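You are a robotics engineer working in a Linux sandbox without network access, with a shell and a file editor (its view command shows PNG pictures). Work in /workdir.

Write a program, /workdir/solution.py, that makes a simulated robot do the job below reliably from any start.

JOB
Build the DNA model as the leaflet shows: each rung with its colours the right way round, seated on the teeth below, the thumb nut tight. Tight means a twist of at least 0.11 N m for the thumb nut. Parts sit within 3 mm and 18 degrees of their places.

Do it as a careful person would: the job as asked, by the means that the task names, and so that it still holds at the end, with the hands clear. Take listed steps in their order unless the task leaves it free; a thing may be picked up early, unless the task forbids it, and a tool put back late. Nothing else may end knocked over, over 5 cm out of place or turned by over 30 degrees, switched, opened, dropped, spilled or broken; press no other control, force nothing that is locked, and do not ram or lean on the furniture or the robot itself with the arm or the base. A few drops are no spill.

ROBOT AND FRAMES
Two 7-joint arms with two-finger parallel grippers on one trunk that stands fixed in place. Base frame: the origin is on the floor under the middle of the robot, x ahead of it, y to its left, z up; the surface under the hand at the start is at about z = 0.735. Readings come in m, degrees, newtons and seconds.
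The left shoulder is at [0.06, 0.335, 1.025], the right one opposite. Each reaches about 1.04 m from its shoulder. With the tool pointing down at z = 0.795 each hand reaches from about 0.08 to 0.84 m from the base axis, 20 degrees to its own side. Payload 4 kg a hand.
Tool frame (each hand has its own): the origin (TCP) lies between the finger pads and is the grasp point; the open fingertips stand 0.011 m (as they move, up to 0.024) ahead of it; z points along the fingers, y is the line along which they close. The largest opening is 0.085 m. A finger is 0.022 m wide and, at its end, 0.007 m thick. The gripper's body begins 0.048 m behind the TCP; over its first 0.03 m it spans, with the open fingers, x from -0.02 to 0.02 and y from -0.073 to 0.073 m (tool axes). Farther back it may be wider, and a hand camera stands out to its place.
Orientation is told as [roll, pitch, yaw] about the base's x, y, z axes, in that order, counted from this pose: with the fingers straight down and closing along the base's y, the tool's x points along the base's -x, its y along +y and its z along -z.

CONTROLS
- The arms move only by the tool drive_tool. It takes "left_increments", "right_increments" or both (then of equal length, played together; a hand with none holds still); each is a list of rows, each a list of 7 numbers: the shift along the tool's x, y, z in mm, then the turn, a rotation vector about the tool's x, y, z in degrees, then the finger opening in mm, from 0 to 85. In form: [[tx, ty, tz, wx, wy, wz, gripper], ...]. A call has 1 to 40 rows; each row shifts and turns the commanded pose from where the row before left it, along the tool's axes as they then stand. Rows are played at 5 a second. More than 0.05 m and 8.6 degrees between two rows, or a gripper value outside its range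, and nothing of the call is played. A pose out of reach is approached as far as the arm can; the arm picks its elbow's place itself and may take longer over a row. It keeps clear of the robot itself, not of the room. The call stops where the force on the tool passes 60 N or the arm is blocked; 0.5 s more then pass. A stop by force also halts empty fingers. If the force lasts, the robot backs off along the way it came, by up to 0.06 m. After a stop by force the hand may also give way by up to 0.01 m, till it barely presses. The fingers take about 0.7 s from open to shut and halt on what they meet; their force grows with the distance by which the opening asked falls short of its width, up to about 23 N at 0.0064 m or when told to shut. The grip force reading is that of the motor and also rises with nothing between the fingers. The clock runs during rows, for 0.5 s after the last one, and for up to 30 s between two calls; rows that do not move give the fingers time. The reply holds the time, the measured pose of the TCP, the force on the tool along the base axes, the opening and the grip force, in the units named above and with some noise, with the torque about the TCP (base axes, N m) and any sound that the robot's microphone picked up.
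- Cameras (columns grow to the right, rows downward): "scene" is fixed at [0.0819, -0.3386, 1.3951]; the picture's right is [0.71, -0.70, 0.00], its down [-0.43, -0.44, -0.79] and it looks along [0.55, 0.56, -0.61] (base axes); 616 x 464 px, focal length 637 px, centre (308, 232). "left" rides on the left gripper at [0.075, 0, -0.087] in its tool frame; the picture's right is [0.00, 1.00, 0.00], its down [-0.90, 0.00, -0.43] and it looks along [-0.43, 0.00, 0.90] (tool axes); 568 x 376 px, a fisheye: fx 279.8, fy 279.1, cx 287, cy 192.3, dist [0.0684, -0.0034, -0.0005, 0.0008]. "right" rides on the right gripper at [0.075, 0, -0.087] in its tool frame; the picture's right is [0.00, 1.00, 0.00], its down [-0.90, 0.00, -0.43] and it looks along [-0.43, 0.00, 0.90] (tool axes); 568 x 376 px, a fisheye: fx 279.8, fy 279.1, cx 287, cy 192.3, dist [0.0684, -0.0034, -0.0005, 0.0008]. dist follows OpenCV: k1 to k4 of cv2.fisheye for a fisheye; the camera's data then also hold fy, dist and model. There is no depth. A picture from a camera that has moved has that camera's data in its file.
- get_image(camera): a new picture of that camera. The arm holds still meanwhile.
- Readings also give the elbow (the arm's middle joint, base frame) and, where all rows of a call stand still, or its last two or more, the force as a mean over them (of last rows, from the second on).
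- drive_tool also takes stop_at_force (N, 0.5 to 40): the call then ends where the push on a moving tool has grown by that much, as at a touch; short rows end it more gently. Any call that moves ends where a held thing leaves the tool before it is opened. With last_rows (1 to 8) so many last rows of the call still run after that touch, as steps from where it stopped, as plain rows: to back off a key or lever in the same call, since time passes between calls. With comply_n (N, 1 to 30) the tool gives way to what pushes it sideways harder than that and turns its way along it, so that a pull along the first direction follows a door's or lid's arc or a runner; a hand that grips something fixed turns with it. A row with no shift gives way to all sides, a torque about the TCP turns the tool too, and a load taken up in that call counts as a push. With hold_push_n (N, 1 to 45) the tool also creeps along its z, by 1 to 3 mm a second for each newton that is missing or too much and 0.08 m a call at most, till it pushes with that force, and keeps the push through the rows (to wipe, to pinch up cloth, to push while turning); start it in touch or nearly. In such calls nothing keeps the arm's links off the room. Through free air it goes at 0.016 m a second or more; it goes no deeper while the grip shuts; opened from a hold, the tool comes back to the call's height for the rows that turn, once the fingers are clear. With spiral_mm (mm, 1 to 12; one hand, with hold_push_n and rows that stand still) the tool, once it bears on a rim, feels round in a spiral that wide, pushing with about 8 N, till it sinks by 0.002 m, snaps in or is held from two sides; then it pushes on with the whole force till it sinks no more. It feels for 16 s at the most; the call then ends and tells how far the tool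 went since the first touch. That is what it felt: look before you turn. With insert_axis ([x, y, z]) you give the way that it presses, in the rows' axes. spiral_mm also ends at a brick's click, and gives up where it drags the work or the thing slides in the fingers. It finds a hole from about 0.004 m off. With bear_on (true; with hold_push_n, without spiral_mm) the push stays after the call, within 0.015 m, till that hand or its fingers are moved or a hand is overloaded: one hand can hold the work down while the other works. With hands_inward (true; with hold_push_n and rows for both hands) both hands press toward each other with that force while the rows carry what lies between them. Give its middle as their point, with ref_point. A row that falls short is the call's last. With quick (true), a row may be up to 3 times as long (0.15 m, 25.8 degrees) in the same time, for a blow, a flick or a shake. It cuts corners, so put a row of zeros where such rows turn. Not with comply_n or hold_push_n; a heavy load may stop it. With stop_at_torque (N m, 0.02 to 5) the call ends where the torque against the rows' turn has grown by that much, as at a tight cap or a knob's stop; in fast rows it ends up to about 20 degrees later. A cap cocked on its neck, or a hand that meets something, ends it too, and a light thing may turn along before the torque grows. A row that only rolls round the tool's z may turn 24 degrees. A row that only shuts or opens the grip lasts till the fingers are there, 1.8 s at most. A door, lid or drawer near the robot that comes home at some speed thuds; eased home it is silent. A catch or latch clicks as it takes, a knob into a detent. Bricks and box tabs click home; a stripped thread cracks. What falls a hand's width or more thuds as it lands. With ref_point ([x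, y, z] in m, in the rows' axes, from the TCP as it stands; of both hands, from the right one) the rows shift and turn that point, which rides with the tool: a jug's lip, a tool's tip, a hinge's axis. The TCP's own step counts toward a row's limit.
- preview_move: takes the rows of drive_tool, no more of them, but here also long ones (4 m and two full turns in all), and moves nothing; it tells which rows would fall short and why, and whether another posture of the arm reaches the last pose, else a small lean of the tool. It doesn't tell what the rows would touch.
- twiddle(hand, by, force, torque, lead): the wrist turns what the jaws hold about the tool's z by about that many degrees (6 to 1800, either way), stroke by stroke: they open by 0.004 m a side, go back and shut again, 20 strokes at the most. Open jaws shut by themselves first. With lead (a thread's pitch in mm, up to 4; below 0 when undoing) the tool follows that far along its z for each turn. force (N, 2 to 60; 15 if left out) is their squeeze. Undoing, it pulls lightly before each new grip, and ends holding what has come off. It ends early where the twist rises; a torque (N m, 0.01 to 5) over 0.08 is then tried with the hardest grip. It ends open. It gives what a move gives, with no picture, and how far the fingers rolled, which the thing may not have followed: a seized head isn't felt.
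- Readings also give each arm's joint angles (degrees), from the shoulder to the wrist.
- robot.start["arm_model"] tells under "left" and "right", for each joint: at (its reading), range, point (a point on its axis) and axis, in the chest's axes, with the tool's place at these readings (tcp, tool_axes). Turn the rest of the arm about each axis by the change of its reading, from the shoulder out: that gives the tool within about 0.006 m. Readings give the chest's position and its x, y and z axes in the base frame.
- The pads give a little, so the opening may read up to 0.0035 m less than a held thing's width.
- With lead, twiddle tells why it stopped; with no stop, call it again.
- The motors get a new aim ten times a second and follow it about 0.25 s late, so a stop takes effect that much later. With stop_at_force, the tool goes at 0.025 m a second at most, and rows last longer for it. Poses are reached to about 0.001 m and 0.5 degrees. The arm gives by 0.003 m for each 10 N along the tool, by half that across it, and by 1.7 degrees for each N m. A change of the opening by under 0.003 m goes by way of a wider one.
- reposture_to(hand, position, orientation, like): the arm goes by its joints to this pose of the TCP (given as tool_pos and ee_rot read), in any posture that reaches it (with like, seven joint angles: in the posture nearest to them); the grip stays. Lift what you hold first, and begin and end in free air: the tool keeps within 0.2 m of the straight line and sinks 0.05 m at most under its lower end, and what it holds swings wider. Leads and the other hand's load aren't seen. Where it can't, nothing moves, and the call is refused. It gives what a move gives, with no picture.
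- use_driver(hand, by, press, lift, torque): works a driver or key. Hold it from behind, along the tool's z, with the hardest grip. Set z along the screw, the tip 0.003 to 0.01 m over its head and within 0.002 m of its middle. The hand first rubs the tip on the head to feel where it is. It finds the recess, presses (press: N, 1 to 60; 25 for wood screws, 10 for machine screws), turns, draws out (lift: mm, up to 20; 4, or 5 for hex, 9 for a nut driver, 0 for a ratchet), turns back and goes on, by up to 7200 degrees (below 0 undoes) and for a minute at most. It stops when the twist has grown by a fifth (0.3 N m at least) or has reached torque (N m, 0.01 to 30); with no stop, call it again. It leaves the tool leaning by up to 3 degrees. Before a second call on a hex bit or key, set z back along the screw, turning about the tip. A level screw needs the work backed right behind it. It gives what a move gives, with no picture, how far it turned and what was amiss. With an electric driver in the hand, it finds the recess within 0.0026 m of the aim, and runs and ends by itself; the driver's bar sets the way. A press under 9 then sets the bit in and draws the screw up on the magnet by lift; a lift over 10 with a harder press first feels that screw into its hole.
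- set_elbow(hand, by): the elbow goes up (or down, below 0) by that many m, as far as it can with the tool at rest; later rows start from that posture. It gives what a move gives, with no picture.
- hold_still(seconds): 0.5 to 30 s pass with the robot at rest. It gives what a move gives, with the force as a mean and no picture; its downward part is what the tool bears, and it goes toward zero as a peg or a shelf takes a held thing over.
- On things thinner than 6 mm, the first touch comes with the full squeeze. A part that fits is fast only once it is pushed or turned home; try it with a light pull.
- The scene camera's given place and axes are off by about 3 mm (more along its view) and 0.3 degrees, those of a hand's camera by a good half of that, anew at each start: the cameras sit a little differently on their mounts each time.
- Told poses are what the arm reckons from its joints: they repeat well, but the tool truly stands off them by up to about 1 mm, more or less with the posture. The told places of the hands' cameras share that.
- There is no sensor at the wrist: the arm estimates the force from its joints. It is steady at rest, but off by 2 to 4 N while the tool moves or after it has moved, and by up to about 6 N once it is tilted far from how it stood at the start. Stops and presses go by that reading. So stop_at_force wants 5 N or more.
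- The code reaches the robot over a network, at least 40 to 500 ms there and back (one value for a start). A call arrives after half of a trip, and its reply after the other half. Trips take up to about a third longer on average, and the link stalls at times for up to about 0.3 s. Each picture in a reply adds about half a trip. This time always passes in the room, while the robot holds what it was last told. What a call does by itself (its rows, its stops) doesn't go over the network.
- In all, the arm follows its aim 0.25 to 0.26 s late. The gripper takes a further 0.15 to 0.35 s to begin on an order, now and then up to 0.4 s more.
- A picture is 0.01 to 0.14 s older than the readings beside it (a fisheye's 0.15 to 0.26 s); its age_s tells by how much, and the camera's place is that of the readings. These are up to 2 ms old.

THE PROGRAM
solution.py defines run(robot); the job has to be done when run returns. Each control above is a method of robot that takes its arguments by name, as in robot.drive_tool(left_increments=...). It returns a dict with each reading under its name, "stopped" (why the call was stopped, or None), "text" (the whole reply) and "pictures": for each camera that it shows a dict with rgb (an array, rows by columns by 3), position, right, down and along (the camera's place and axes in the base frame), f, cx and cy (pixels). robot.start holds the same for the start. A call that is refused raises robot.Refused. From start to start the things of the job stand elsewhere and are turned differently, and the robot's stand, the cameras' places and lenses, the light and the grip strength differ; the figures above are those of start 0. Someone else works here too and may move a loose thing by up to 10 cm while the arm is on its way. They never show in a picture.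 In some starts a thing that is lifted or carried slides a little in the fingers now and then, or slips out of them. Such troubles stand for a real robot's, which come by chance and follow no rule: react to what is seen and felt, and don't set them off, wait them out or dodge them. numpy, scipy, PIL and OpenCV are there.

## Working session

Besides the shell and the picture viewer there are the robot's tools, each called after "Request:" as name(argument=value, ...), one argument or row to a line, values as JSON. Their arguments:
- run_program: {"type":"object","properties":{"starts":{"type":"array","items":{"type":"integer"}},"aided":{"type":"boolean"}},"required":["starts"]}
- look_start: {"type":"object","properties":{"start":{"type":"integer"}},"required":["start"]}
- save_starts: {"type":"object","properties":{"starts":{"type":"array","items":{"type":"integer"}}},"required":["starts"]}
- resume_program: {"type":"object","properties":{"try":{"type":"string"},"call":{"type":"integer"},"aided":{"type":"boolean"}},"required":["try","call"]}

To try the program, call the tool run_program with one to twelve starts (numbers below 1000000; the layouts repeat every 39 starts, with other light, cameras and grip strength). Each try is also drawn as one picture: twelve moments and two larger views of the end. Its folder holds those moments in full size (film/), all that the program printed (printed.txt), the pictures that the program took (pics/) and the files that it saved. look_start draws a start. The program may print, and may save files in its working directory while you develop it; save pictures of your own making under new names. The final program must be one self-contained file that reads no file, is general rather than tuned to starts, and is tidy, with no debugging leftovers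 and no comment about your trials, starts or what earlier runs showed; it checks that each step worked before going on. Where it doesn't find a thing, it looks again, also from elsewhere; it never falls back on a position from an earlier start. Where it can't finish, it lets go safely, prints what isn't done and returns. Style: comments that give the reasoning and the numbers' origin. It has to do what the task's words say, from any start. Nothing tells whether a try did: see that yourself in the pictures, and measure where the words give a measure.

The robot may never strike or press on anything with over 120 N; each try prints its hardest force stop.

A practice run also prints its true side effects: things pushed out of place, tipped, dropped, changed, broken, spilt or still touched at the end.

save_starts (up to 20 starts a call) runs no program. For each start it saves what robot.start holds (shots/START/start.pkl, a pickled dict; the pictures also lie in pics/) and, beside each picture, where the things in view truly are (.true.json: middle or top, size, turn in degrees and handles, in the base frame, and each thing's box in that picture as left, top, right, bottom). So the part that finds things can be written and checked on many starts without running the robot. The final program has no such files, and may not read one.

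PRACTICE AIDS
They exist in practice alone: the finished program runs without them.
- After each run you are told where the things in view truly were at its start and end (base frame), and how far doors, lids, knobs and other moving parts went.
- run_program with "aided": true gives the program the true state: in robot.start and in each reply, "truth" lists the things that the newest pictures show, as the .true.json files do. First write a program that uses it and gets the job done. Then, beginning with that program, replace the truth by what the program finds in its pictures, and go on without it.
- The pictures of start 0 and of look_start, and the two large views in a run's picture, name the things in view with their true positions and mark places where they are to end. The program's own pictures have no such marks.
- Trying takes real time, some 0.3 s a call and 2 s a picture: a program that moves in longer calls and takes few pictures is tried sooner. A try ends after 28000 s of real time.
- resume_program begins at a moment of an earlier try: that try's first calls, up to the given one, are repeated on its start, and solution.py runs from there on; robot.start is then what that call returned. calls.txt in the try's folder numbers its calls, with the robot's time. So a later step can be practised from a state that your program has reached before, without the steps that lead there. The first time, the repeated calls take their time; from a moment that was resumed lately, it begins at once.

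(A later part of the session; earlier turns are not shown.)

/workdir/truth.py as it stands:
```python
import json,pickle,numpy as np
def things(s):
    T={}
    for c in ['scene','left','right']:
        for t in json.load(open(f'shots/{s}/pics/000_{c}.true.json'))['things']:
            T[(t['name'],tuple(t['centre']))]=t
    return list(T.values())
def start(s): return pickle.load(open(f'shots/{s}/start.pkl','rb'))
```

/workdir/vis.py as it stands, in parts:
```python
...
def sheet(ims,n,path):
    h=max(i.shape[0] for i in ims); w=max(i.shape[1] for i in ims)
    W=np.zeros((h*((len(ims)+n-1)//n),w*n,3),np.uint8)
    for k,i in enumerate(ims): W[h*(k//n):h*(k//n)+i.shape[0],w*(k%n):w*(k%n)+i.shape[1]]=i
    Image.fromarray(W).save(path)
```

```bash
cd /workdir && sed -n 280,530p src/g_job.py; cat src/dbg.py src/xres.py mkres.py src/xflip.py dev.py t9.py
```

```text
        hover = above.shifted(-0.04 * seated.R[:, 2])
        hand.way_out = [above, hover, hover.at_height(max(SAFE_Z, hover.p[2]))]
        hand.go(above, hover, pace=0.015)

    def check_seat(self, takers, hand=None):
        """Looks at the newest rung. If it rides on the teeth or is turned, takes it again and reseats it."""
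        for _ in range(4):
            goal = Thing(name_for(self.built), goal_for(self.scene.stand, self.built))
            if hand is None:
                hand, grip = takers[0]
                self.other(hand).park()
                hand.opening = 0.04
                hand.travel(*way_at_rod(hand, goal, grip).path[:2])
            views = hand.look_twice(hand.pose)
            rung = self.top_rung(views, goal)
            if rung is None:
                self.on_rod = False
                raise Setback("the rung is not on the rod")
            off = goal_for(self.scene.stand, self.built).inverse() @ rung.pose
            log("check", COUNT[0], eul(off), true_near(rung.pose.p))  #dbg
            # A rung that rides on the teeth stands 3.6 mm high.
            if off.p[2] < 0.0014 and abs(off.heading) < 9:
                self.built += 1
                self.on_rod = False
                return
            hand = self.reseat(rung, goal)
        raise Setback("the rung does not seat")

    def top_rung(self, views, goal):
        """The rung over the finished ones, at whatever heading it has; None if there is none."""
        below = placed(model_parts(self.built), self.scene.stand, colour=None)
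        parts = [part._replace(layer=self.built) for part in goal.parts]
        fits = []
        for angle in (0, *range(15, 360, 15)):
            fits.append(fit(views, parts, goal.pose @ level((0, 0, 0), angle), (0.002, 0.002, 0.003, 0.5, 1, 8), below))
            if fits[0][1] > 0.7:
                break
        pose, found = max(fits, key=lambda pair: pair[1])
        log("top", round(found, 2), len(fits))  #dbg
        if found < 0.5 or pose.p[2] < goal.pose.p[2] - PITCH / 2:
            return None
        for view in views:
            view.hide(placed(parts, pose))
        self.find_rod(views)
        return goal._replace(pose=pose)

    def reseat(self, rung, goal):
        """Lifts the newest rung off the teeth, turns it towards its heading as far as a hand can, and lowers it."""
        swing = wrap(goal.pose.heading - rung.pose.heading)
        for share in (1, 0.5, 0.25):
            end = level(goal.pose.p, rung.pose.heading + share * swing)
            sweep = [rung.pose] + between(rung.pose, end, 1, 15)
            ease, hand, grip = max(((hand.ease([pose @ grip for pose in sweep]), hand, grip)
                                    for hand in self.hands for grip in RUNG_GRIPS), key=lambda option: option[0])
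            if ease > 0:
                break
        way = way_at_rod(hand, rung, grip)
        self.other(hand).park()
        hand.opening = 0.04
        hand.travel(*way.path[:2], then=way.path[2:])
        self.close_on(way)
        hand.go(*[pose.at_height(goal.pose.p[2] + 0.009) @ grip for pose in sweep], pace=0.005)
        self.lower(hand, end @ grip)
        return hand

    def move_stand(self, shift):
        """Carries the stand by the top of its rod, 5 mm above the table."""
        log("move stand", eul(self.scene.stand), shift)  #dbg
        # The pads reach 18 mm down the rod, but stay 2 mm above the teeth of the newest rung.
        depth = min(0.018, ROD_H - SEAT_H - self.built * PITCH - 0.006)
        top = Thing("rod", level(self.scene.stand.apply(ROD_H * UP)))
        ways = [way_at_rod(hand, top, grip_at(0, side, LEAN, depth)) for hand in self.hands for side in range(0, 360, 15)]
        _, hand, _, grip, path = max(ways, key=lambda way: way.hand.ease(way.path + [way.path[-1].shifted(shift)]))
        self.other(hand).park()
        hand.opening = 0.047
        hand.travel(*path[:2], then=path[2:])
        stand = self.find_rod(hand.look_twice(path[1]))
        self.close_on(way_at_rod(hand, top._replace(pose=level(stand.apply(ROD_H * UP))), grip))
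        start = hand.pose
        hand.move(start.shifted(0.005 * UP), pace=0.004)
        hand.move(start.shifted(shift + 0.005 * UP), pace=0.004, stop_at_force=12)
        self.stand_shift += (hand.pose.p - start.p) * (1, 1, 0)
        hand.way_out = [hand.pose.shifted(0.055 * UP)]
        hand.go(hand.pose.at_height(start.p[2]), pace=0.002, rest=2)
        hand.set_fingers(0.047)

    # ------------------------------------------------------------ the nut

    def start_nut(self):
        """Sets the held nut on the stud, which it slips over by 4.5 mm, and gives it its first quarter turn."""
        hand, nut = self.load.hand, self.load.thing
        # The nut is round, so the hand may come from whichever side leaves joint 7 room to turn.
        self.load = self.load._replace(grip=turning_grip(hand, self.scene.stand))
        self.find_hole()
        self.load = None
        hand.roll(90)
        hand.set_fingers(opening_for(nut))
        hand.go(hand.pose.shifted(0.03 * UP), pace=0.01)
        hand.roll(-90)

    def hold_base(self, hand):
        """Presses on the base's rim with shut fingers; the light stand would else turn with the nut."""
        entry, out, over, tool = way_to_base(self.scene, hand)
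        hand.opening = 0
        hand.travel(entry, out, then=[tool])
        hand.way_out = [over, out, entry]
        hand.go(over, pace=0.01, stop_at_force=12)
        # The arm's give turns 5 mm of travel into about 10 N.
        hand.go(tool.shifted(-0.005 * UP), pace=0.002, rest=2)
        log("hold base", eul(tool), ((hand.pose.p - tool.p) * 1000).round(1), hand.read("force"))  #dbg
        if hand.pose.p[2] < tool.p[2] - 0.003:
            raise Setback("the holding hand missed the stand's base")

    def nut_on_rod(self, hand):
        """Looks at the nut on the stud; returns it, and how far it still is from the teeth."""
        goal = goal_for(self.scene.stand, NUT_STEP)
        views = hand.look_twice(way_at_rod(hand, Thing("nut", goal), turning_grip(hand, self.scene.stand)).path[1])
        pose, found = fit(views, NUT_PARTS, goal.shifted(0.004 * UP), (0.002, 0.002, 0.005, 1, 1, 0))
        if found < 0.5:
            self.on_rod = False
            raise Setback("the nut is not on the rod")
        for view in views:
            view.hide(placed(NUT_PARTS, pose))
        gap = pose.p[2] - goal_for(self.find_rod(views), NUT_STEP).p[2]
        log("nut", COUNT[0], eul(pose), round(found, 2), "gap", round(gap * 1000, 1), [(t["name"][:5], t["centre"], t["yaw"]) for t in TRUTH[0] or [] if t["centre"][2] > 0.92 or "stand" in t["name"]])  #dbg
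        return Thing("nut", level(pose.p)), gap

    def tighten(self):
        """Runs the nut down while the other hand holds the base, until it is seen down and felt tight."""
        self.survey()
        hand = self.takers()[0][0]
        helper = self.other(hand)
        hand.park()
        self.hold_base(helper)
        grip = turning_grip(hand, self.scene.stand)
        hand.opening = 0.047
        hand.travel(*way_at_rod(hand, Thing("nut", goal_for(self.scene.stand, NUT_STEP)), grip).path[:2])
        nut, gap = self.nut_on_rod(hand)
        joint7 = hand.read("joint angles")[6]
        for _ in range(3):
            _, hover, above, tool = way_at_rod(hand, nut, grip).path
            hand.go(hover, above)
            self.come_down_to(hand, tool)
            # The stud is M8, with 1.25 mm a turn. The wrist misjudges a twist by up
            # to 0.1 N m, so 0.25 is asked for to be sure of the 0.11 that counts as tight.
            hand.reply = hand.call("twiddle", hand=hand.name, by=1800, lead=1.25, torque=0.25)
            NOW[0] = hand.reply["time"]; log("twiddle", hand.reply["stopped"], hand.reply["fingers rolled"], eul(hand.pose), hand.reply[helper.name + "_force"])  #dbg
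            resisted = any(words in str(hand.reply["stopped"]) for words in ("torque asked for", "too hard"))
            hand.set_fingers(0.047)
            hand.go(hand.pose.shifted(0.03 * UP), pace=0.01)
            hand.roll(hand.side * (joint7 - hand.read("joint angles")[6]))
            nut, gap = self.nut_on_rod(hand)
            if resisted and gap < 0.002:
                self.tight = True
                return self.withdraw()
        raise Setback("the nut does not run down tight")

    # ------------------------------------------------------------ rounds

    def takers(self):
        """The hands and grips that can fit the next part with ease, or else the one that comes nearest."""
        options = sorted(fitters(self.hands, self.scene.stand, self.built), key=lambda option: -option[0])
        return [(hand, grip) for ease, hand, grip in options if ease >= min(0.15, options[0][0])]

    def advance(self):
        """One round: fits the next part, or does one thing that has to come before or after that."""
        if self.tight:
            self.survey()
            return self.move_stand(-self.stand_shift + 0.03 * unit(self.stand_shift))
        if self.on_rod:
            return self.tighten() if self.built == NUT_STEP else self.check_seat(self.takers())
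        self.survey()
        if stand_ease(self.hands, self.scene.stand, self.built) < 0.08:
            shift = better_place(self.scene, self.hands)
            if shift.any():
                return self.move_stand(shift)
        takers = self.takers()
        things = [thing for thing in self.scene.things if thing.name == name_for(self.built)]
        if not things:
            raise Setback("the next part is not to be seen")
        direct = self.take(things, takers)
        self.lift()
        if not direct:
            if self.built < NUT_STEP and abs(self.load.thing.roll) > MOST_ROLL:
                self.hand_over(takers)
            self.set_down(takers)
        elif self.built == NUT_STEP:
            self.start_nut()
        else:
            hand = self.load.hand
            self.lower(hand, self.find_hole())
            self.check_seat(takers, hand)

    def make_safe(self):
        """Sets down what is held, and takes both hands away empty. On the rod, a part is safe as it is."""
        carrier = self.load.hand if self.load and self.load.hand.holding and not self.on_rod else None
        for hand in self.hands:
            if hand.holding and hand is not carrier:
                hand.set_fingers(0.047)
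        if carrier:
            with suppress(Setback):
                self.other(carrier).park()
                self.set_down(self.takers())
            if carrier.holding:
                carrier.set_fingers(0.047)
        self.load = None
        self.withdraw()

    def withdraw(self):
        """The higher hand goes first: it would else be in the way of one that holds the base."""
        for hand in sorted(self.hands, key=lambda hand: -hand.pose.p[2]):
            with suppress(Setback):
                hand.park()

    @property
    def done(self):
        """The stand has to end within 5 cm of where it was."""
        return self.tight and np.linalg.norm(self.stand_shift) < 0.046

    def build(self):
        """Gives each step twelve rounds; returns what stood in the way if it had to give up."""
        for hand in self.hands:
            hand.calibrate()
        rounds, trouble = 0, "the part could not be brought into a good grip"
        while not self.done and rounds < 12:
            built = self.built
            log("=== step", built, "round", rounds, "cpu", round(time.process_time()))  #dbg
            try:
                self.advance()
            except Setback as setback:
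                trouble = str(setback)
                log("SETBACK", trouble)  #dbg
                self.make_safe()
            rounds += 1
            if self.built > built:
                rounds, self.tried = 0, []
        return trouble


def run(robot):
    job = Job(robot)
    trouble = job.build()
    job.withdraw()
    if not job.tight:
        print(f"Not done: {job.built} of {NUT_STEP} rungs are on and the nut is not tight, because {trouble}.")
    elif not job.done:
        print(f"The model is built, but the stand is not back in its place, because {trouble}.")


import pickle, time
np.set_printoptions(precision=4, suppress=True, linewidth=200)
NOW = [0.0]
def log(*a):
    with open('log.txt', 'a') as f: print('%6.1f' % NOW[0], *[round(float(x), 4) if isinstance(x, (float, np.floating)) else x for x in a], file=f)
COUNT = [0]
def keep(view, hand):
    COUNT[0] += 1
    with open('views.pkl', 'ab') as f:
        pickle.dump(dict(n=COUNT[0], t=NOW[0], lens={k: v for k, v in view.lens.items() if k != 'rgb'}, sum=int(np.asarray(view.lens['rgb']).sum()), opening=hand.width, err=hand.mount_error, wood=hand.wood, hand=hand.name, reading=hand.read('tool_pos'), truth=TRUTH[0]), f)
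TRUTH = [None]
def eul(P): return np.r_[P.p * 1000, Rotation.from_matrix(P.R).as_euler('xyz', degrees=True)].round(1).tolist()
def true_near(p):
    if not TRUTH[0]: return ''
    t = min(TRUTH[0], key=lambda t: np.linalg.norm(np.array(t['centre']) - p))
    return 'TRUE %s d=%s yaw %s tilt %s' % (t['name'][:9], ((p - t['centre']) * 1000).round(1).tolist(), t.get('yaw'), t.get('tilt'))
def swivel_log(h):
    t = h.pose; w = t.p - h.links[2] * t.R[:, 2]; a = unit(w - h.shoulder); up = unit(UP - a * a[2]); e = h.read('elbow') - h.shoulder
    s = np.degrees(np.arctan2(-h.side * np.cross(a, up) @ e, up @ e))
    if s < -10 or s > 70: log('swivel', h.name, round(s), h.read('elbow'), h.read('joint angles'))
def run(robot):
    import pickle
    st = dict(robot.start); st.update(ARM); robot.start = st
    job = Job(robot); job.built = BUILT
    print(job.build())
import sys,subprocess,truth,numpy as np
s=truth.start(int(sys.argv[1])%39)
def plain(x): return {k:plain(v) for k,v in x.items()} if isinstance(x,dict) else np.asarray(x).tolist()
open('/tmp/arm.py','w').write('ARM=%r\nBUILT=%s\n'%({'arm_model':plain(s['arm_model'])},sys.argv[2]))
subprocess.run(['python','mk.py','/tmp/arm.py',sys.argv[3] if len(sys.argv)>3 else 'src/xres.py'])
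def run(robot):
    job = Job(robot)
    for hand in job.hands: hand.calibrate()
    fake = [180, 90, -90]; last = None
    real = job.examine
    for i in range(5):
        try:
            job.survey()
            T = {tuple(t['centre']): t for t in TRUTH[0] or []}
            for m in VIEWS_T[-6:]:
                T.update({tuple(t['centre']): t for t in m or []})
            odd = [np.array(t['centre']) for t in T.values() if 'and' in t['name'] and 'rung' in t['name'] and t['tilt'] > 20]
            rungs = [t for t in job.scene.things if t.name != 'nut']
            things = [t for t in rungs if any(np.linalg.norm(t.pose.p - p) < 0.01 for p in odd)]
            log('ODD', len(odd), len(things), [t['tilt'] for t in T.values() if t['tilt'] > 20])
            job.examine = real
            if not things:
                things = [min(rungs, key=lambda t: t.pose.p[0])]
                f = fake.pop(0) if fake else 180
                job.examine = lambda way: real(way)._replace(roll=f)
            takers = job.takers()
            direct = job.take(things, takers)
            job.lift()
            if abs(job.load.thing.roll) > MOST_ROLL: job.hand_over(takers)
            job.set_down(takers)
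        except Setback as e:
            log('SETBACK', e); job.make_safe()
    job.survey()
    log('END', [t['tilt'] for m in VIEWS_T[-6:] for t in m if t['tilt'] > 20])
    job.withdraw()
VIEWS_T = []
_keep = keep
def keep(view, hand):
    VIEWS_T.append(TRUTH[0]); _keep(view, hand)
import glob,sys,time
exec(''.join(open(f).read() for f in sorted(glob.glob('/workdir/src/[a-z]_*.py'))))
import vis, ds, truth
from vis import sheet
from PIL import Image
np.set_printoptions(precision=4,suppress=True,linewidth=200)
def tool_of(st,h): return Pose(st[h+'_tool_pos'],Rotation.from_euler('xyz',st[h+'_ee_rot'],degrees=True).as_matrix()@np.diag([-1.,1,-1]))
def mkviews(run):
    err={}
    L=ds.looks(run); wood={}; out=[]
    for d in L:
        h=d['hand']
        if h not in wood: wood[h]=np.median(d['rgb'][100:220,150:420].reshape(-1,3),0)
        if h not in err: err[h]=mount_error(d,0.085,wood[h])
        v=View(d,d['state'][h+'_gripper_width'],err[h],wood[h]); v.tag=d['tag']; v.truth=d['truth']; v.hand=h; v.state=d['state']
        out.append(v)
    return out
def show(v,parts,f=3,pad=12,box_=None,mask=False):
    im=(255*np.clip(v.rgb*np.array([1.12,1,0.79])*0.7,0,1)**0.8).astype(np.uint8)
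    if mask: im[v.clear==0,0]//=2; im[v.clear==0,2]+=60
    pts=[v.project(p) for c,p,n in outline(parts,v.eye,v.pixel)]
    P=np.vstack(pts) if pts else np.zeros((0,2))
    if box_ is None:
        Q=np.clip(P,0,[567,375]) if len(P) else np.array([[0,0],[60,60]]); a=np.maximum(Q.min(0)-pad,0).astype(int); b=np.minimum(Q.max(0)+pad,[568,376]).astype(int)
    else: a,b=np.array(box_[:2]),np.array(box_[2:])
    im=cv2.resize(im[a[1]:b[1],a[0]:b[0]],None,fx=f,fy=f,interpolation=cv2.INTER_CUBIC)
    for q in P: 
        x,y=np.round((q-a+0.5)*f-0.5).astype(int)
        cv2.rectangle(im,(int(x),int(y)),(int(x)+(f>2),int(y)+(f>2)),(255,0,255),-1)
    return im
def tpose(t): return level(t['centre'],t['yaw'])
def tcol(t): return 'red' if 'red' in t['name'] else 'yellow'
def fitdims(model,D,cases,free,iters=4,reach=3):
    """cases: (views,pose). model(D in mm)."""
    D=np.array(D,float); n=len(D)
    for it in range(iters):
        H=np.eye(n)/3.**2; g=np.zeros(n); Q=[]
        for ci,(V,P) in enumerate(cases):
            P,q=fit(V,model(D),P,free); cases[ci]=(V,P); Q.append(round(q,2)); obs=[]
            for i,v in enumerate(V):
                pp=model(D)
                for k in range(len(pp)):
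                    for c,pt,nn in outline(placed([p._replace(colour=p.colour if m==k else None) for m,p in enumerate(pp)],P),v.eye,v.pixel):
                        o,cl=find_edges(v,c,pt,nn,reach); ok=cl>0.2
                        if ok.sum(): obs.append((i,k,unit(pt+nn*(o*v.pixel*np.linalg.norm(pt-v.eye,axis=1))[:,None]-v.eye)[ok]))
            def res(x):
                pp=model(D+x[:n]); Pn=P@Pose(x[n:n+3]/1000,Rotation.from_rotvec(x[n+3:n+6],degrees=True).as_matrix()); dv=x[n+6:].reshape(-1,3)
                return np.concatenate([(r@Pn.R@silhouette(pp[k],Pn.inverse().apply(V[i].eye+dv[i]/1000))[2].T).max(1)/V[i].pixel for i,k,r in obs])
            m=n+6+3*len(V); r0=res(np.zeros(m)); J=np.array([(res(np.eye(m)[i]*0.02)-r0)/0.02 for i in range(m)]).T; W=1/(1+(r0/0.8)**2)
            h=J.T@(J*W[:,None]); b=J.T@(W*r0); h[n:,n:]+=np.diag(1/np.r_[np.array(free[:3])*1000+1e-3,np.array(free[3:])+1e-3,np.full(3*len(V),0.6)]**2)
            K=h[:n,n:]@np.linalg.inv(h[n:,n:]); H+=h[:n,:n]-K@h[n:,:n]; g+=b[:n]-K@b[n:]
        D-=np.linalg.solve(H,g); print(D.round(2),Q)
    return D
import pickle,json
def loadviews(run):
    """views of a run, by number (1-based)"""
    M=[]
    with open(f'/workdir/runs/{run}/views.pkl','rb') as f:
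        while True:
            try: M.append(pickle.load(f))
            except EOFError: break
    F=[f for f in sorted(glob.glob(f'/workdir/runs/{run}/pics/*.png'),key=lambda f:int(f.split('/')[-1].split('_')[0])) if not f.split('/')[-1].startswith('000')]
    F=F[len(F)-len(M):]
    def get(n):
        m=M[n-1]; rgb=np.array(Image.open(F[n-1]).convert('RGB')); assert rgb.sum()==m['sum'],(rgb.sum(),m['sum'])
        v=View(dict(m['lens'],rgb=rgb),m['opening'],m['err'],m['wood']); v.truth=m['truth']; v.hand=m['hand']; v.t=m['t']; v.raw=rgb; v.width=m['opening']
        return v
    get.n=len(M); get.M=M
    return get
def crop(v,p,w=60,h=60,f=4):
    u=np.round(v.project(np.array(p))).astype(int); im=np.pad(v.raw,((200,200),(200,200),(0,0)))
    return cv2.resize(im[u[1]+200-h:u[1]+200+h,u[0]+200-w:u[0]+200+w],None,fx=f,fy=f,interpolation=cv2.INTER_CUBIC)
from dev import *
exec(open('src/dbg.py').read().replace("open('log.txt', 'a')","open('/dev/null','a')"))
class R: pass
def job(run,ns=range(1,7),built=0):
    g=loadviews(run); V=[g(n) for n in ns]; s=int(run.split('start')[1])
    rb=R(); rb.start=truth.start(s%39); J=Job(rb); J.built=built
    J.scene=Scene(V,built,(0.753,)); return J
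if __name__=='__main__':
  for run in ('016_start33','016_start21'):
    J=job(run); sc=J.scene; print(run,sc.front,''.join(t.name[0] for t in sc.things))
    t=sc.things[0]
    for roll in (90,-90,140,-180,50):
        th=t._replace(roll=roll); out=[]
        G=list(moving_grips(th))
        for hand in J.hands:
            for i,(grip,d) in enumerate(G):
                if i>=len(G)//2 or (i%3): continue
                t0=time.time(); M=meetings(sc,Way(0,hand,th,grip,None),J.other(hand))
                out.append('%.2f'%min(h.ease(p) for h,p in M[0][1].items()) if M else 'NONE')
        print(roll,' '.join(out),'%.1fs'%(time.time()-t0))
```

```bash
cd /workdir && for r in runs/017_*; do echo == $r; grep -E "park|repost|cal " $r/log.txt | head -12; done; cat kin.py | head -60; ls runs | tail -30
```

```text
== runs/017_start2
   6.0 cal left [147. 131. 101.] [ 0.6399 -0.5632  0.5552]
  20.0 park left [ 104.8   -3.7  149.7  106.4    1.9   70.4 -136. ]
  20.0 repostured [ 71.9 -40.3  73.5 107.   37.9  87.2 174.3] [299.4, 550.3, 1029.8, -179.5, 0.1, -179.6] None
  40.9 cal right [177. 155. 119.] [-1.1405  0.8493 -2.874 ]
  45.8 park right [ -96.9   39.2 -113.1  111.9   35.5   86.   155.9]
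  68.0 park left [ 107.8   -3.8  152.9  106.1    1.8   70.7 -135.7]
  68.0 repostured [-102.5   40.2 -102.5  103.6   38.9   87.8  174.1] [299.7, 550.0, 1030.3, -179.8, -0.3, -179.8] None
 107.6 park right [ -93.8   42.6 -114.4  111.8   37.6   89.   151.6]
 135.1 park left [ -54.1    4.5  -12.6  105.     1.5   70.8 -139.1]
 205.1 park right [ -98.1   37.8 -112.6  112.    34.2   85.3  157.2]
 251.6 park left [ -57.5    4.7  -16.2  104.9    1.5   70.7 -139.2]
 273.6 park right [ -97.9   37.2 -111.6  111.8   34.    84.8  158.1]
== runs/017_start21
   4.6 cal left [160. 142. 112.] [-1.304   0.706  -1.1613]
  16.3 park left [ 104.1   -3.9  148.6  106.5    2.    70.3 -136.1]
  16.3 repostured [-102.    40.7 -102.6  103.6   39.4   87.9  173.4] [301.5, 550.4, 1029.4, -179.8, -0.3, -179.7] None
  37.1 cal right [171. 154. 125.] [-0.3114 -0.5329  1.7157]
  41.6 park right [ -96.8   38.9 -112.6  111.8   35.1   85.9  156. ]
  61.5 park left [ -50.3    4.2   -8.2  105.1    0.7   70.7 -138. ]
  83.1 park right [ -92.8   43.7 -115.4  111.9   38.4   90.1  149.7]
 138.5 park left [ -50.4    4.1   -8.5  105.4    0.9   70.4 -138.5]
 167.1 park right [ -94.9   41.9 -115.7  112.4   37.2   88.9  150.8]
 194.4 park left [ -53.5    4.7  -11.6  104.6    0.9   71.1 -138.3]
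 214.6 park right [ -94.4   43.2 -115.4  112.2   37.7   89.1  151. ]
 241.1 park left [ -45.     3.6   -2.1  105.6    0.    70.6 -137.1]
== runs/017_start26
   5.8 cal left [151. 138. 112.] [ 0.6306  0.4824 -2.3392]
  19.9 park left [ 110.2   -3.6  154.9  106.1    1.9   70.6 -135.7]
  19.9 repostured [-102.8   39.2 -102.   103.8   38.4   86.9  174.8] [300.9, 549.3, 1031.3, 179.9, -0.2, -179.9] None
  40.7 cal right [161. 146. 116.] [ 0.2644 -0.3331 -1.1511]
  45.1 park right [ -98.    37.  -111.8  111.8   33.9   84.7  158.2]
  67.3 park left [ -53.2    4.   -11.   105.5    0.7   70.4 -138. ]
  89.0 park right [ -95.9   39.6 -113.3  111.9   35.8   86.8  154.3]
 155.8 park left [ -50.5    4.3   -7.9  105.3    0.4   70.6 -137.8]
 184.0 park right [ -97.8   36.5 -111.4  111.7   34.1   84.2  158.5]
 214.1 park left [ -56.1    4.4  -13.9  105.3    0.8   70.1 -137.6]
 235.6 park right [ -97.6   37.2 -111.9  111.7   34.    85.2  157.3]
 304.9 park left [ -55.5    4.5  -13.   105.2    0.4   70.5 -137.6]
== runs/017_start27
   5.0 cal left [154. 139. 111.] [ 1.323  -0.068  -1.1575]
  19.6 park left [ 110.6   -3.6  155.7  106.4    1.3   70.3 -135.2]
  19.6 repostured [-102.8   40.  -102.6  104.2   38.9   86.8  174. ] [301.4, 548.4, 1029.2, -180.0, 0.2, -179.9] None
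  40.6 cal right [165. 150. 116.] [-0.7308 -0.0476 -1.4077]
  45.6 park right [ 85.1 -47.2  58.3 114.8  38.5  93.4 145.2]
  45.6 repostured [ -95.1   41.4 -114.4  112.    36.9   88.1  152.5] [299.1, -451.0, 1029.6, 179.7, 0.1, 179.8] None
  76.9 park left [ -51.8    4.7   -9.5  104.9    0.5   70.7 -137.8]
 184.3 park right [ -88.8   48.4 -118.8  111.9   41.1   95.   143.9]
 225.5 park left [ -47.7    4.3   -5.7  105.     0.7   70.8 -138.1]
 269.5 park right [ -86.8   49.7 -119.8  111.6   41.8   96.9  141.1]
 341.2 park left [ -49.3    4.2   -7.   105.1    0.3   70.7 -137.7]
 369.7 park right [ -86.9   51.  -121.   112.4   42.3   97.4  139.8]
== runs/017_start33
   5.5 cal left [137. 121.  98.] [ 1.5051  0.8888 -2.604 ]
  19.5 park left [ 104.1   -3.7  148.4  106.3    2.3   70.5 -136.3]
  19.5 repostured [ 72.4 -39.8  73.7 106.8  37.9  87.4 174.6] [300.4, 550.3, 1030.6, 180.0, -0.2, 180.0] None
  40.7 cal right [178. 157. 131.] [ 1.2399 -0.2424 -0.7596]
  45.9 park right [ -93.    42.5 -114.3  111.7   37.8   89.4  151.2]
  66.9 park left [ 109.1   -3.8  154.   105.9    1.9   70.7 -135.4]
  66.9 repostured [-102.3   40.3 -102.8  103.6   39.4   87.8  174.3] [301.7, 550.5, 1031.4, 179.7, -0.1, 179.5] None
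 106.8 park right [ -97.4   37.7 -111.9  112.    34.5   84.8  157.2]
 189.5 park left [ -24.4    3.7   19.3  106.1   -1.2   70.1 -135.5]
 213.8 park right [ -97.2   37.2 -112.   111.7   34.5   85.1  157.3]
 243.9 park left [ -29.1    3.7   14.7  105.9   -1.    70.5 -135.9]
 330.1 park right [ -96.9   37.6 -112.1  111.6   34.6   85.4  156.8]
== runs/017_start5
   5.1 cal left [149. 132.  95.] [ 1.4197  0.4222 -2.4115]
  21.5 park left [ 105.9   -3.5  150.9  106.4    2.    70.7 -136. ]
  21.5 repostured [-103.1   39.7 -102.3  103.8   38.6   87.4  174.3] [297.8, 550.6, 1030.5, -179.9, -0.4, -179.3] None
  42.7 cal right [158. 138. 104.] [ 2.6409 -0.6275 -2.3421]
  48.5 park right [ -91.8   44.6 -116.2  111.9   39.    91.1  148.2]
  71.3 park left [ -52.3    4.3  -10.2  105.2    0.6   70.6 -138.3]
 153.2 park right [ -94.3   40.8 -113.8  111.8   36.6   88.1  152.6]
 198.0 park left [ -47.2    3.7   -4.8  105.6    0.4   70.5 -138. ]
 280.9 park right [ -89.8   47.2 -117.9  111.8   40.4   93.6  145.2]
 324.7 park left [ -50.5    4.1   -7.9  105.5    0.2   70.2 -137.6]
 406.0 park right [ -86.5   50.8 -120.4  111.6   42.1   97.6  140.7]
 447.5 park left [ -49.4    3.9   -6.8  105.6    0.3   70.3 -137.5]
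import numpy as np
from lib0 import *
def posture(h,p,R,sw):
    sg=1 if h=='left' else -1
    S=np.array([0.06,0.335*sg,1.025]); W=p-R[:,2]*0.3095; D=np.linalg.norm(W-S); a=(W-S)/D
    up=np.array([0,0,1.])-a*a[2]; up/=np.linalg.norm(up); o=np.cross(up,a)*sg
    c=np.clip((0.42**2+D*D-0.3145**2)/(2*0.42*D),-1,1); t=np.radians(sw)
    E=S+0.42*(c*a+np.sqrt(1-c*c)*(up*np.cos(t)+o*np.sin(t)))
    f=(W-E)/np.linalg.norm(W-E); ax=np.cross(f,R[:,2])
    return D,np.degrees(np.arccos(f@R[:,2])),np.degrees(np.arctan2(-sg*ax@R[:,0],-ax@R[:,1]))*-1
def okplace(h,S,az,k,sws=(0,20,40,60)):
    for sw in sws:
        Q=[]
        for z,dy in((0.967,0.03),(0.967,-0.03),(0.957,0),(0.86,0),(0.767+0.016*k,0)):
            if z<0.767+0.016*k: continue
            p,R=lean_pose([S[0],S[1],z],az); Q.append(posture(h,p+R[:,1]*dy,R,sw))
        Q=np.array(Q); q7=np.unwrap(Q[:,2],period=360)
        if Q[:,0].min()>0.28 and Q[:,0].max()<0.72 and Q[:,1].max()<114 and Q[:,1].min()>18 and abs(q7).max()<172: return True
    return False
if __name__=='__main__':
    print(posture('left',np.array([0.529,0.319,0.839]),ori(0,-35,-90),21),posture('right',np.array([0.421,-0.14,1.03]),ori(),19))
    from truth import *
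    for s in range(39):
        st=[t for t in things(s) if t['name']=='helix stand']
        if not st: print(s,'?'); continue
        S=st[0]['centre']; o={}
        for h in('left','right'):
            o[h]=''.join('.abB'[okplace(h,S,st[0]['yaw']+34.3*k,k)+2*okplace(h,S,st[0]['yaw']+34.3*k+180,k)] for k in range(11))
        print(s,S[:2],o['left'],o['right'],'NONE' if any(a==b=='.' for a,b in zip(*o.values())) else '')
008_start39
008_start78
009_start1
009_start12
009_start2
009_start22
009_start26
009_start5
010_start0
011_start0
012_start0
012_start1
012_start11
013_start1
014_start11
015_start11
016_start2
016_start20
016_start21
016_start22
016_start23
016_start26
016_start33
016_start36
017_start2
017_start21
017_start26
017_start27
017_start33
017_start5
```

```bash
cd /workdir && sed -n 1,200p runs/017_start2/log.txt | cut -c1-220 | awk '$1>200 && $1<420' | grep -v park; python - <<'E'
import truth,numpy as np
for s in range(39):
    st=truth.start(s); print(s,np.round(st['left_joint angles']).astype(int).tolist(),np.round(st['right_joint angles']).astype(int).tolist(), np.round(st['left_tool_pos'],2), np.round(st['right_tool_pos'],2))
print(st['arm_model']['left']['range'],st['arm_model']['right']['range'])
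E
```

```text
 205.1 set down [374.0, 150.0, 744.5, 0.0, 0.0, 60.0] [371.7, 146.0, 764.5, 180.0, -15.0, 60.0]
 214.1 down [1.1, 0.5, -2.3, -0.2, 0.1, -0.4] [-2.7 -0.7  6.8]
 262.9 survey 17 [571.6, 144.4, 735.0, 0.0, 0.0, -20.4] rryyyrrrryyn
 262.9 ODD 1 1 [27, 22]
 262.9 way left FERRY 0.01 [689.8, 308.9, 748.4, -0.0, 0.1, 88.9] [-5.5, -0.0, 20.2, 180.0, 18.0, 180.0]
 290.1 examine 19 yellow [691.8, 308.8, 748.7, -0.0, 0.2, 88.1] 30 0.93 [ 2.  -0.1  0.3] TRUE blue and  d=[0.8, -0.2, 0.7] yaw 88.0 tilt 27
 290.1 grip False [-11.2, -0.0, 19.9, 180.0, 36.0, 180.0]
 297.6 closed 0.0 25.7 [-1.7  0.6  2.5]
 297.6 SETBACK the fingers closed on nothing
 354.6 survey 25 [571.6, 144.3, 735.0, 0.0, 0.0, -20.3] ryrrryyyrryn
 354.6 ODD 0 0 [22]
 354.6 way left direct 0.66 [371.1, 149.0, 744.4, -0.0, -0.2, 58.7] [-11.1, 1.6, 18.9, 180.0, 36.0, 172.0]
 383.5 examine 27 red [373.5, 147.3, 744.7, -0.0, -0.2, 58.5] 0 0.64 [ 2.3 -1.7  0.3] TRUE green and d=[0.5, -0.7, -0.3] yaw 59.0 tilt 0
 383.5 grip False [-42.8, 0.0, 18.7, 180.0, 18.0, 180.0]
 391.9 closed 0.0184 35.7 [-2.6 -1.   0.1]
 399.8 meet [0.0, 0.0, 18.0, 180.0, 0.0, 0.0] [('left', [417.8, 6.4, 1050.0, 90.0, 0.0, 2.0]), ('right', [390.2, -42.7, 1050.0, 90.0, 0.0, -160.0])]
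0 [-4, 28, -36, 79, 17, 78, 148] [0, 32, -35, 79, 18, 75, 144] [0.51 0.18 1.03] [ 0.52 -0.15  0.99]
1 [6, 17, -29, 80, 8, 85, 145] [-12, 16, -46, 86, 12, 82, 146] [0.44 0.14 1.09] [ 0.42 -0.18  1.08]
2 [-8, 22, -29, 88, 11, 73, 158] [-9, 32, -48, 77, 23, 81, 142] [0.49 0.24 1.02] [ 0.52 -0.18  1.03]
3 [4, 33, -36, 71, 19, 82, 142] [-30, 30, -68, 80, 28, 88, 144] [0.53 0.13 1.03] [ 0.48 -0.25  1.08]
4 [0, 32, -36, 79, 19, 75, 144] [-9, 18, -44, 88, 13, 80, 144] [0.52 0.15 0.99] [ 0.43 -0.17  1.06]
5 [11, 23, -29, 82, 12, 78, 139] [-45, 35, -86, 89, 35, 89, 140] [0.45 0.1  1.04] [ 0.45 -0.3   1.06]
6 [14, 21, -25, 76, 9, 85, 142] [-26, 30, -64, 80, 26, 86, 144] [0.45 0.1  1.08] [ 0.49 -0.23  1.07]
7 [9, 17, -24, 80, 7, 85, 147] [-7, 18, -44, 84, 13, 82, 143] [0.44 0.14 1.09] [ 0.43 -0.16  1.08]
8 [-5, 28, -38, 76, 17, 81, 148] [-11, 18, -46, 88, 13, 80, 144] [0.51 0.18 1.04] [ 0.43 -0.17  1.07]
9 [-13, 24, -35, 92, 14, 68, 156] [-19, 31, -55, 85, 26, 77, 142] [0.48 0.25 0.99] [ 0.5  -0.22  1.01]
10 [-15, 32, -51, 83, 25, 77, 142] [-6, 31, -42, 80, 21, 76, 144] [0.51 0.2  1.01] [ 0.52 -0.17  1.01]
11 [-1, 14, -31, 85, 7, 83, 150] [-31, 35, -69, 91, 33, 78, 138] [0.42 0.18 1.09] [ 0.48 -0.25  1.  ]
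12 [-12, 35, -52, 83, 28, 76, 138] [-18, 32, -56, 84, 27, 78, 141] [0.51 0.18 0.99] [ 0.5  -0.21  1.01]
13 [7, 35, -33, 72, 19, 78, 141] [-26, 31, -62, 86, 28, 79, 142] [0.53 0.11 1.  ] [ 0.49 -0.24  1.03]
14 [-9, 27, -37, 85, 16, 74, 150] [-11, 32, -47, 82, 23, 76, 142] [0.5  0.21 1.01] [ 0.51 -0.19  1.  ]
15 [-27, 41, -68, 84, 38, 80, 138] [-36, 31, -75, 81, 29, 90, 144] [0.52 0.25 0.99] [ 0.47 -0.27  1.08]
16 [-1, 15, -32, 86, 8, 81, 149] [-5, 20, -43, 85, 14, 81, 141] [0.43 0.17 1.08] [ 0.43 -0.15  1.07]
17 [15, 20, -23, 76, 8, 85, 143] [-42, 37, -72, 92, 36, 78, 146] [0.45 0.11 1.09] [ 0.49 -0.33  0.99]
18 [0, 33, -37, 79, 20, 75, 142] [-14, 30, -50, 81, 22, 80, 144] [0.52 0.15 0.99] [ 0.5  -0.2   1.03]
19 [-10, 28, -40, 83, 18, 76, 148] [11, 20, -26, 79, 9, 83, 143] [0.5  0.2  1.02] [ 0.45 -0.11  1.07]
20 [8, 34, -32, 69, 17, 82, 142] [34, 31, 62, 88, -28, 78, -150] [0.53 0.11 1.02] [ 0.52 -0.36  1.  ]
21 [132, -47, 80, 95, 46, 94, 127] [10, 36, -30, 72, 17, 77, 141] [0.46 0.29 1.03] [ 0.54 -0.09  0.99]
22 [-9, 25, -36, 84, 15, 76, 152] [-6, 19, -44, 86, 13, 80, 142] [0.5  0.21 1.02] [ 0.43 -0.16  1.06]
23 [-35, 33, -69, 92, 31, 77, 141] [-6, 34, -45, 81, 24, 75, 141] [0.47 0.27 1.  ] [ 0.52 -0.16  0.99]
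24 [-12, 24, -35, 90, 14, 70, 155] [-32, 33, -69, 89, 32, 80, 140] [0.49 0.24 1.  ] [ 0.48 -0.25  1.02]
25 [4, 34, -34, 75, 18, 77, 142] [-24, 31, -64, 78, 28, 87, 142] [0.53 0.13 1.  ] [ 0.49 -0.23  1.07]
26 [-9, 33, -49, 79, 25, 78, 140] [-27, 32, -68, 79, 29, 88, 141] [0.52 0.17 1.01] [ 0.49 -0.23  1.07]
27 [16, 25, -26, 81, 11, 76, 138] [118, -35, 81, 93, 34, 93, 143] [0.45 0.08 1.03] [ 0.43 -0.34  1.08]
28 [-9, 31, -43, 84, 21, 74, 144] [-22, 32, -63, 80, 29, 84, 140] [0.51 0.19 0.99] [ 0.5  -0.22  1.05]
29 [-2, 16, -34, 88, 9, 78, 147] [-16, 32, -55, 82, 27, 79, 141] [0.43 0.17 1.06] [ 0.51 -0.2   1.02]
30 [-28, 41, -73, 81, 39, 86, 138] [-9, 30, -46, 77, 22, 81, 144] [0.52 0.25 1.02] [ 0.51 -0.18  1.04]
31 [1, 30, -34, 75, 17, 80, 146] [-22, 33, -61, 85, 29, 79, 140] [0.52 0.15 1.03] [ 0.5  -0.22  1.02]
32 [14, 21, -24, 74, 8, 86, 142] [-16, 15, -48, 86, 11, 83, 147] [0.45 0.1  1.09] [ 0.42 -0.19  1.09]
33 [10, 35, -31, 69, 17, 80, 141] [-47, 32, -85, 86, 32, 90, 143] [0.53 0.1  1.01] [ 0.45 -0.3   1.08]
34 [13, 19, -22, 79, 7, 83, 144] [-40, 40, -83, 93, 40, 84, 133] [0.44 0.12 1.08] [ 0.47 -0.28  1.01]
35 [-9, 34, -49, 80, 25, 78, 140] [-27, 30, -63, 85, 27, 81, 144] [0.52 0.17 1.01] [ 0.49 -0.24  1.04]
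36 [-6, 30, -40, 78, 19, 79, 145] [-34, 33, -58, 87, 29, 76, 153] [0.51 0.18 1.02] [ 0.51 -0.32  1.  ]
37 [-3, 11, -28, 89, 5, 81, 154] [-31, 35, -70, 90, 33, 78, 138] [0.41 0.2  1.08] [ 0.48 -0.25  1.  ]
38 [6, 19, -29, 83, 9, 80, 144] [-43, 34, -83, 87, 34, 89, 140] [0.44 0.13 1.06] [ 0.46 -0.29  1.06]
[[-175.0, 175.0], [-126.0, 126.0], [-175.0, 175.0], [2.0, 145.0], [-175.0, 175.0], [-117.0, 117.0], [-175.0, 175.0]] [[-175.0, 175.0], [-126.0, 126.0], [-175.0, 175.0], [2.0, 145.0], [-175.0, 175.0], [-117.0, 117.0], [-175.0, 175.0]]
```

```bash
cd /workdir && cat truth.py; python - <<'E'
import truth,numpy as np
for s in range(39):
    T=truth.things(s)
    print(s,[(t['name'][:10],np.round(t['centre'][:2],2).tolist()) for t in T if 'rung' not in t['name'] or 'board' in t['name']])
E
```

```text
import json,pickle,numpy as np
def things(s):
    T={}
    for c in ['scene','left','right']:
        for t in json.load(open(f'shots/{s}/pics/000_{c}.true.json'))['things']:
            T[(t['name'],tuple(t['centre']))]=t
    return list(T.values())
def start(s): return pickle.load(open(f'shots/{s}/start.pkl','rb'))
0 [('helix stan', [0.59, 0.18]), ('thumb nut', [0.7, -0.12]), ('rung board', [0.62, -0.05]), ('folded blu', [0.63, -0.37]), ('folded gre', [0.63, -0.36])]
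1 [('helix stan', [0.65, 0.14]), ('thumb nut', [0.65, -0.12]), ('rung board', [0.57, -0.09]), ('folded blu', [0.57, -0.42]), ('folded gre', [0.58, -0.41])]
2 [('helix stan', [0.57, 0.14]), ('thumb nut', [0.69, -0.16]), ('rung board', [0.57, -0.1]), ('rung board', [0.56, 0.38]), ('folded blu', [0.58, -0.42])]
3 [('helix stan', [0.63, 0.11]), ('thumb nut', [0.76, -0.21]), ('rung board', [0.68, 0.32]), ('rung board', [0.68, -0.14]), ('folded blu', [0.68, -0.47])]
4 [('helix stan', [0.49, 0.16]), ('thumb nut', [0.68, -0.16]), ('rung board', [0.57, 0.37]), ('rung board', [0.59, -0.1]), ('helix leaf', [0.9, 0.19])]
5 [('helix stan', [0.64, 0.09]), ('thumb nut', [0.71, -0.2]), ('folded blu', [0.63, -0.47]), ('folded gre', [0.63, -0.46]), ('rung board', [0.62, -0.14])]
6 [('helix stan', [0.62, 0.09]), ('thumb nut', [0.71, -0.2]), ('rung board', [0.62, -0.14]), ('folded blu', [0.63, -0.47]), ('folded gre', [0.63, -0.46])]
7 [('helix stan', [0.51, 0.16]), ('thumb nut', [0.66, -0.16]), ('rung board', [0.58, -0.09]), ('folded blu', [0.57, -0.42]), ('folded gre', [0.58, -0.41])]
8 [('helix stan', [0.68, 0.14]), ('thumb nut', [0.73, -0.2]), ('rung board', [0.62, 0.37]), ('rung board', [0.62, -0.09]), ('folded blu', [0.63, -0.42])]
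9 [('helix stan', [0.63, 0.15]), ('thumb nut', [0.71, -0.18]), ('rung board', [0.57, 0.37]), ('rung board', [0.57, -0.09]), ('folded blu', [0.58, -0.42])]
10 [('helix stan', [0.55, 0.2]), ('thumb nut', [0.71, -0.14]), ('rung board', [0.57, -0.05]), ('folded blu', [0.58, -0.37]), ('folded gre', [0.58, -0.36])]
11 [('helix stan', [0.39, 0.14]), ('thumb nut', [0.66, -0.15]), ('folded blu', [0.58, -0.42]), ('folded gre', [0.58, -0.41]), ('rung board', [0.57, -0.09])]
12 [('helix stan', [0.43, 0.13]), ('thumb nut', [0.66, -0.18]), ('rung board', [0.57, -0.11]), ('rung board', [0.57, 0.37]), ('folded blu', [0.58, -0.42])]
13 [('helix stan', [0.52, 0.08]), ('thumb nut', [0.75, -0.23]), ('rung board', [0.62, -0.14]), ('rung board', [0.62, 0.32]), ('folded blu', [0.63, -0.47])]
14 [('helix stan', [0.39, 0.14]), ('thumb nut', [0.67, -0.17]), ('rung board', [0.59, -0.1]), ('rung board', [0.57, 0.37]), ('folded blu', [0.58, -0.42])]
15 [('helix stan', [0.5, 0.15]), ('thumb nut', [0.69, -0.16]), ('rung board', [0.57, 0.39]), ('folded blu', [0.58, -0.42]), ('folded gre', [0.58, -0.41])]
16 [('helix stan', [0.51, 0.21]), ('thumb nut', [0.7, -0.15]), ('rung board', [0.58, -0.06]), ('folded blu', [0.57, -0.37]), ('folded gre', [0.58, -0.36])]
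17 [('helix stan', [0.68, 0.09]), ('thumb nut', [0.74, -0.26]), ('folded blu', [0.57, -0.47]), ('folded gre', [0.58, -0.46]), ('rung board', [0.57, -0.14])]
18 [('helix stan', [0.68, 0.15]), ('thumb nut', [0.72, -0.2]), ('rung board', [0.57, -0.09]), ('rung board', [0.57, 0.37]), ('folded blu', [0.58, -0.42])]
19 [('helix stan', [0.42, 0.2]), ('thumb nut', [0.73, -0.14]), ('rung board', [0.57, 0.42]), ('rung board', [0.57, -0.04]), ('helix leaf', [0.83, 0.3])]
20 [('helix stan', [0.72, 0.04]), ('thumb nut', [0.73, -0.29]), ('folded blu', [0.63, -0.52]), ('folded gre', [0.63, -0.51]), ('rung board', [0.62, -0.19])]
21 [('helix stan', [0.48, 0.25]), ('thumb nut', [0.71, -0.08]), ('rung board', [0.57, 0.01]), ('folded blu', [0.57, -0.32]), ('folded gre', [0.58, -0.31])]
22 [('helix stan', [0.42, 0.14]), ('thumb nut', [0.68, -0.16]), ('rung board', [0.57, 0.37]), ('rung board', [0.59, -0.1]), ('folded blu', [0.57, -0.42])]
23 [('helix stan', [0.73, 0.24]), ('thumb nut', [0.71, -0.06]), ('folded blu', [0.63, -0.32]), ('folded gre', [0.63, -0.31]), ('rung board', [0.63, -0.0])]
24 [('helix stan', [0.55, 0.14]), ('thumb nut', [0.66, -0.15]), ('rung board', [0.57, 0.38]), ('folded blu', [0.58, -0.42]), ('folded gre', [0.58, -0.41])]
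25 [('helix stan', [0.44, 0.08]), ('thumb nut', [0.65, -0.2]), ('rung board', [0.57, 0.33]), ('rung board', [0.58, -0.15]), ('folded blu', [0.58, -0.47])]
26 [('helix stan', [0.63, 0.13]), ('thumb nut', [0.71, -0.18]), ('rung board', [0.57, 0.36]), ('folded blu', [0.58, -0.42]), ('rung board', [0.57, -0.09])]
27 [('helix stan', [0.64, 0.03]), ('thumb nut', [0.66, -0.25]), ('rung board', [0.57, 0.27]), ('folded blu', [0.58, -0.52]), ('rung board', [0.57, -0.19])]
28 [('helix stan', [0.54, 0.1]), ('thumb nut', [0.78, -0.27]), ('rung board', [0.62, 0.32]), ('rung board', [0.62, -0.14]), ('folded blu', [0.63, -0.47])]
29 [('helix stan', [0.66, 0.15]), ('thumb nut', [0.68, -0.19]), ('rung board', [0.57, -0.09]), ('folded blu', [0.58, -0.42]), ('folded gre', [0.58, -0.41])]
30 [('helix stan', [0.57, 0.19]), ('thumb nut', [0.73, -0.1]), ('rung board', [0.62, 0.42]), ('folded blu', [0.62, -0.37]), ('rung board', [0.64, -0.04])]
31 [('helix stan', [0.69, 0.14]), ('thumb nut', [0.67, -0.15]), ('rung board', [0.58, -0.09]), ('folded blu', [0.58, -0.42]), ('folded gre', [0.58, -0.41])]
32 [('helix stan', [0.68, 0.08]), ('thumb nut', [0.7, -0.24]), ('rung board', [0.58, -0.14]), ('rung board', [0.57, 0.32])]
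33 [('helix stan', [0.55, 0.04]), ('thumb nut', [0.83, -0.32]), ('rung board', [0.66, 0.29]), ('rung board', [0.68, -0.19]), ('folded blu', [0.68, -0.52])]
34 [('helix stan', [0.68, 0.09]), ('thumb nut', [0.66, -0.22]), ('rung board', [0.58, -0.15]), ('folded blu', [0.58, -0.47]), ('folded gre', [0.58, -0.46])]
35 [('helix stan', [0.51, 0.15]), ('thumb nut', [0.68, -0.15]), ('folded blu', [0.58, -0.42]), ('rung board', [0.57, 0.37]), ('rung board', [0.57, -0.09])]
36 [('helix stan', [0.71, 0.07]), ('thumb nut', [0.71, -0.2]), ('folded blu', [0.63, -0.47]), ('folded gre', [0.63, -0.46]), ('rung board', [0.62, -0.14])]
37 [('helix stan', [0.6, 0.14]), ('thumb nut', [0.72, -0.18]), ('folded blu', [0.58, -0.42]), ('folded gre', [0.58, -0.41]), ('rung board', [0.57, -0.09])]
38 [('helix stan', [0.57, 0.08]), ('thumb nut', [0.73, -0.2]), ('folded blu', [0.63, -0.47]), ('folded gre', [0.63, -0.46]), ('rung board', [0.64, -0.14])]
```

```bash
cd /workdir && python - <<'E'
from dev import *
import glob
ims=[]
for r in ('017_start2','017_start21','017_start33','017_start5'):
    F=sorted(glob.glob(f'runs/{r}/pics/*.png'),key=lambda f:int(f.split('/')[-1].split('_')[0]))
    F=[f for f in F if not f.split('/')[-1].startswith('000')][:2]
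    for f in F:
        im=np.array(Image.open(f).convert('RGB')); cv2.rectangle(im,(150,100),(420,220),(255,0,0),1); ims.append(im[::2,::2].copy())
sheet(ims,4,'v/a.png')
E
```

```text
(no output)
```

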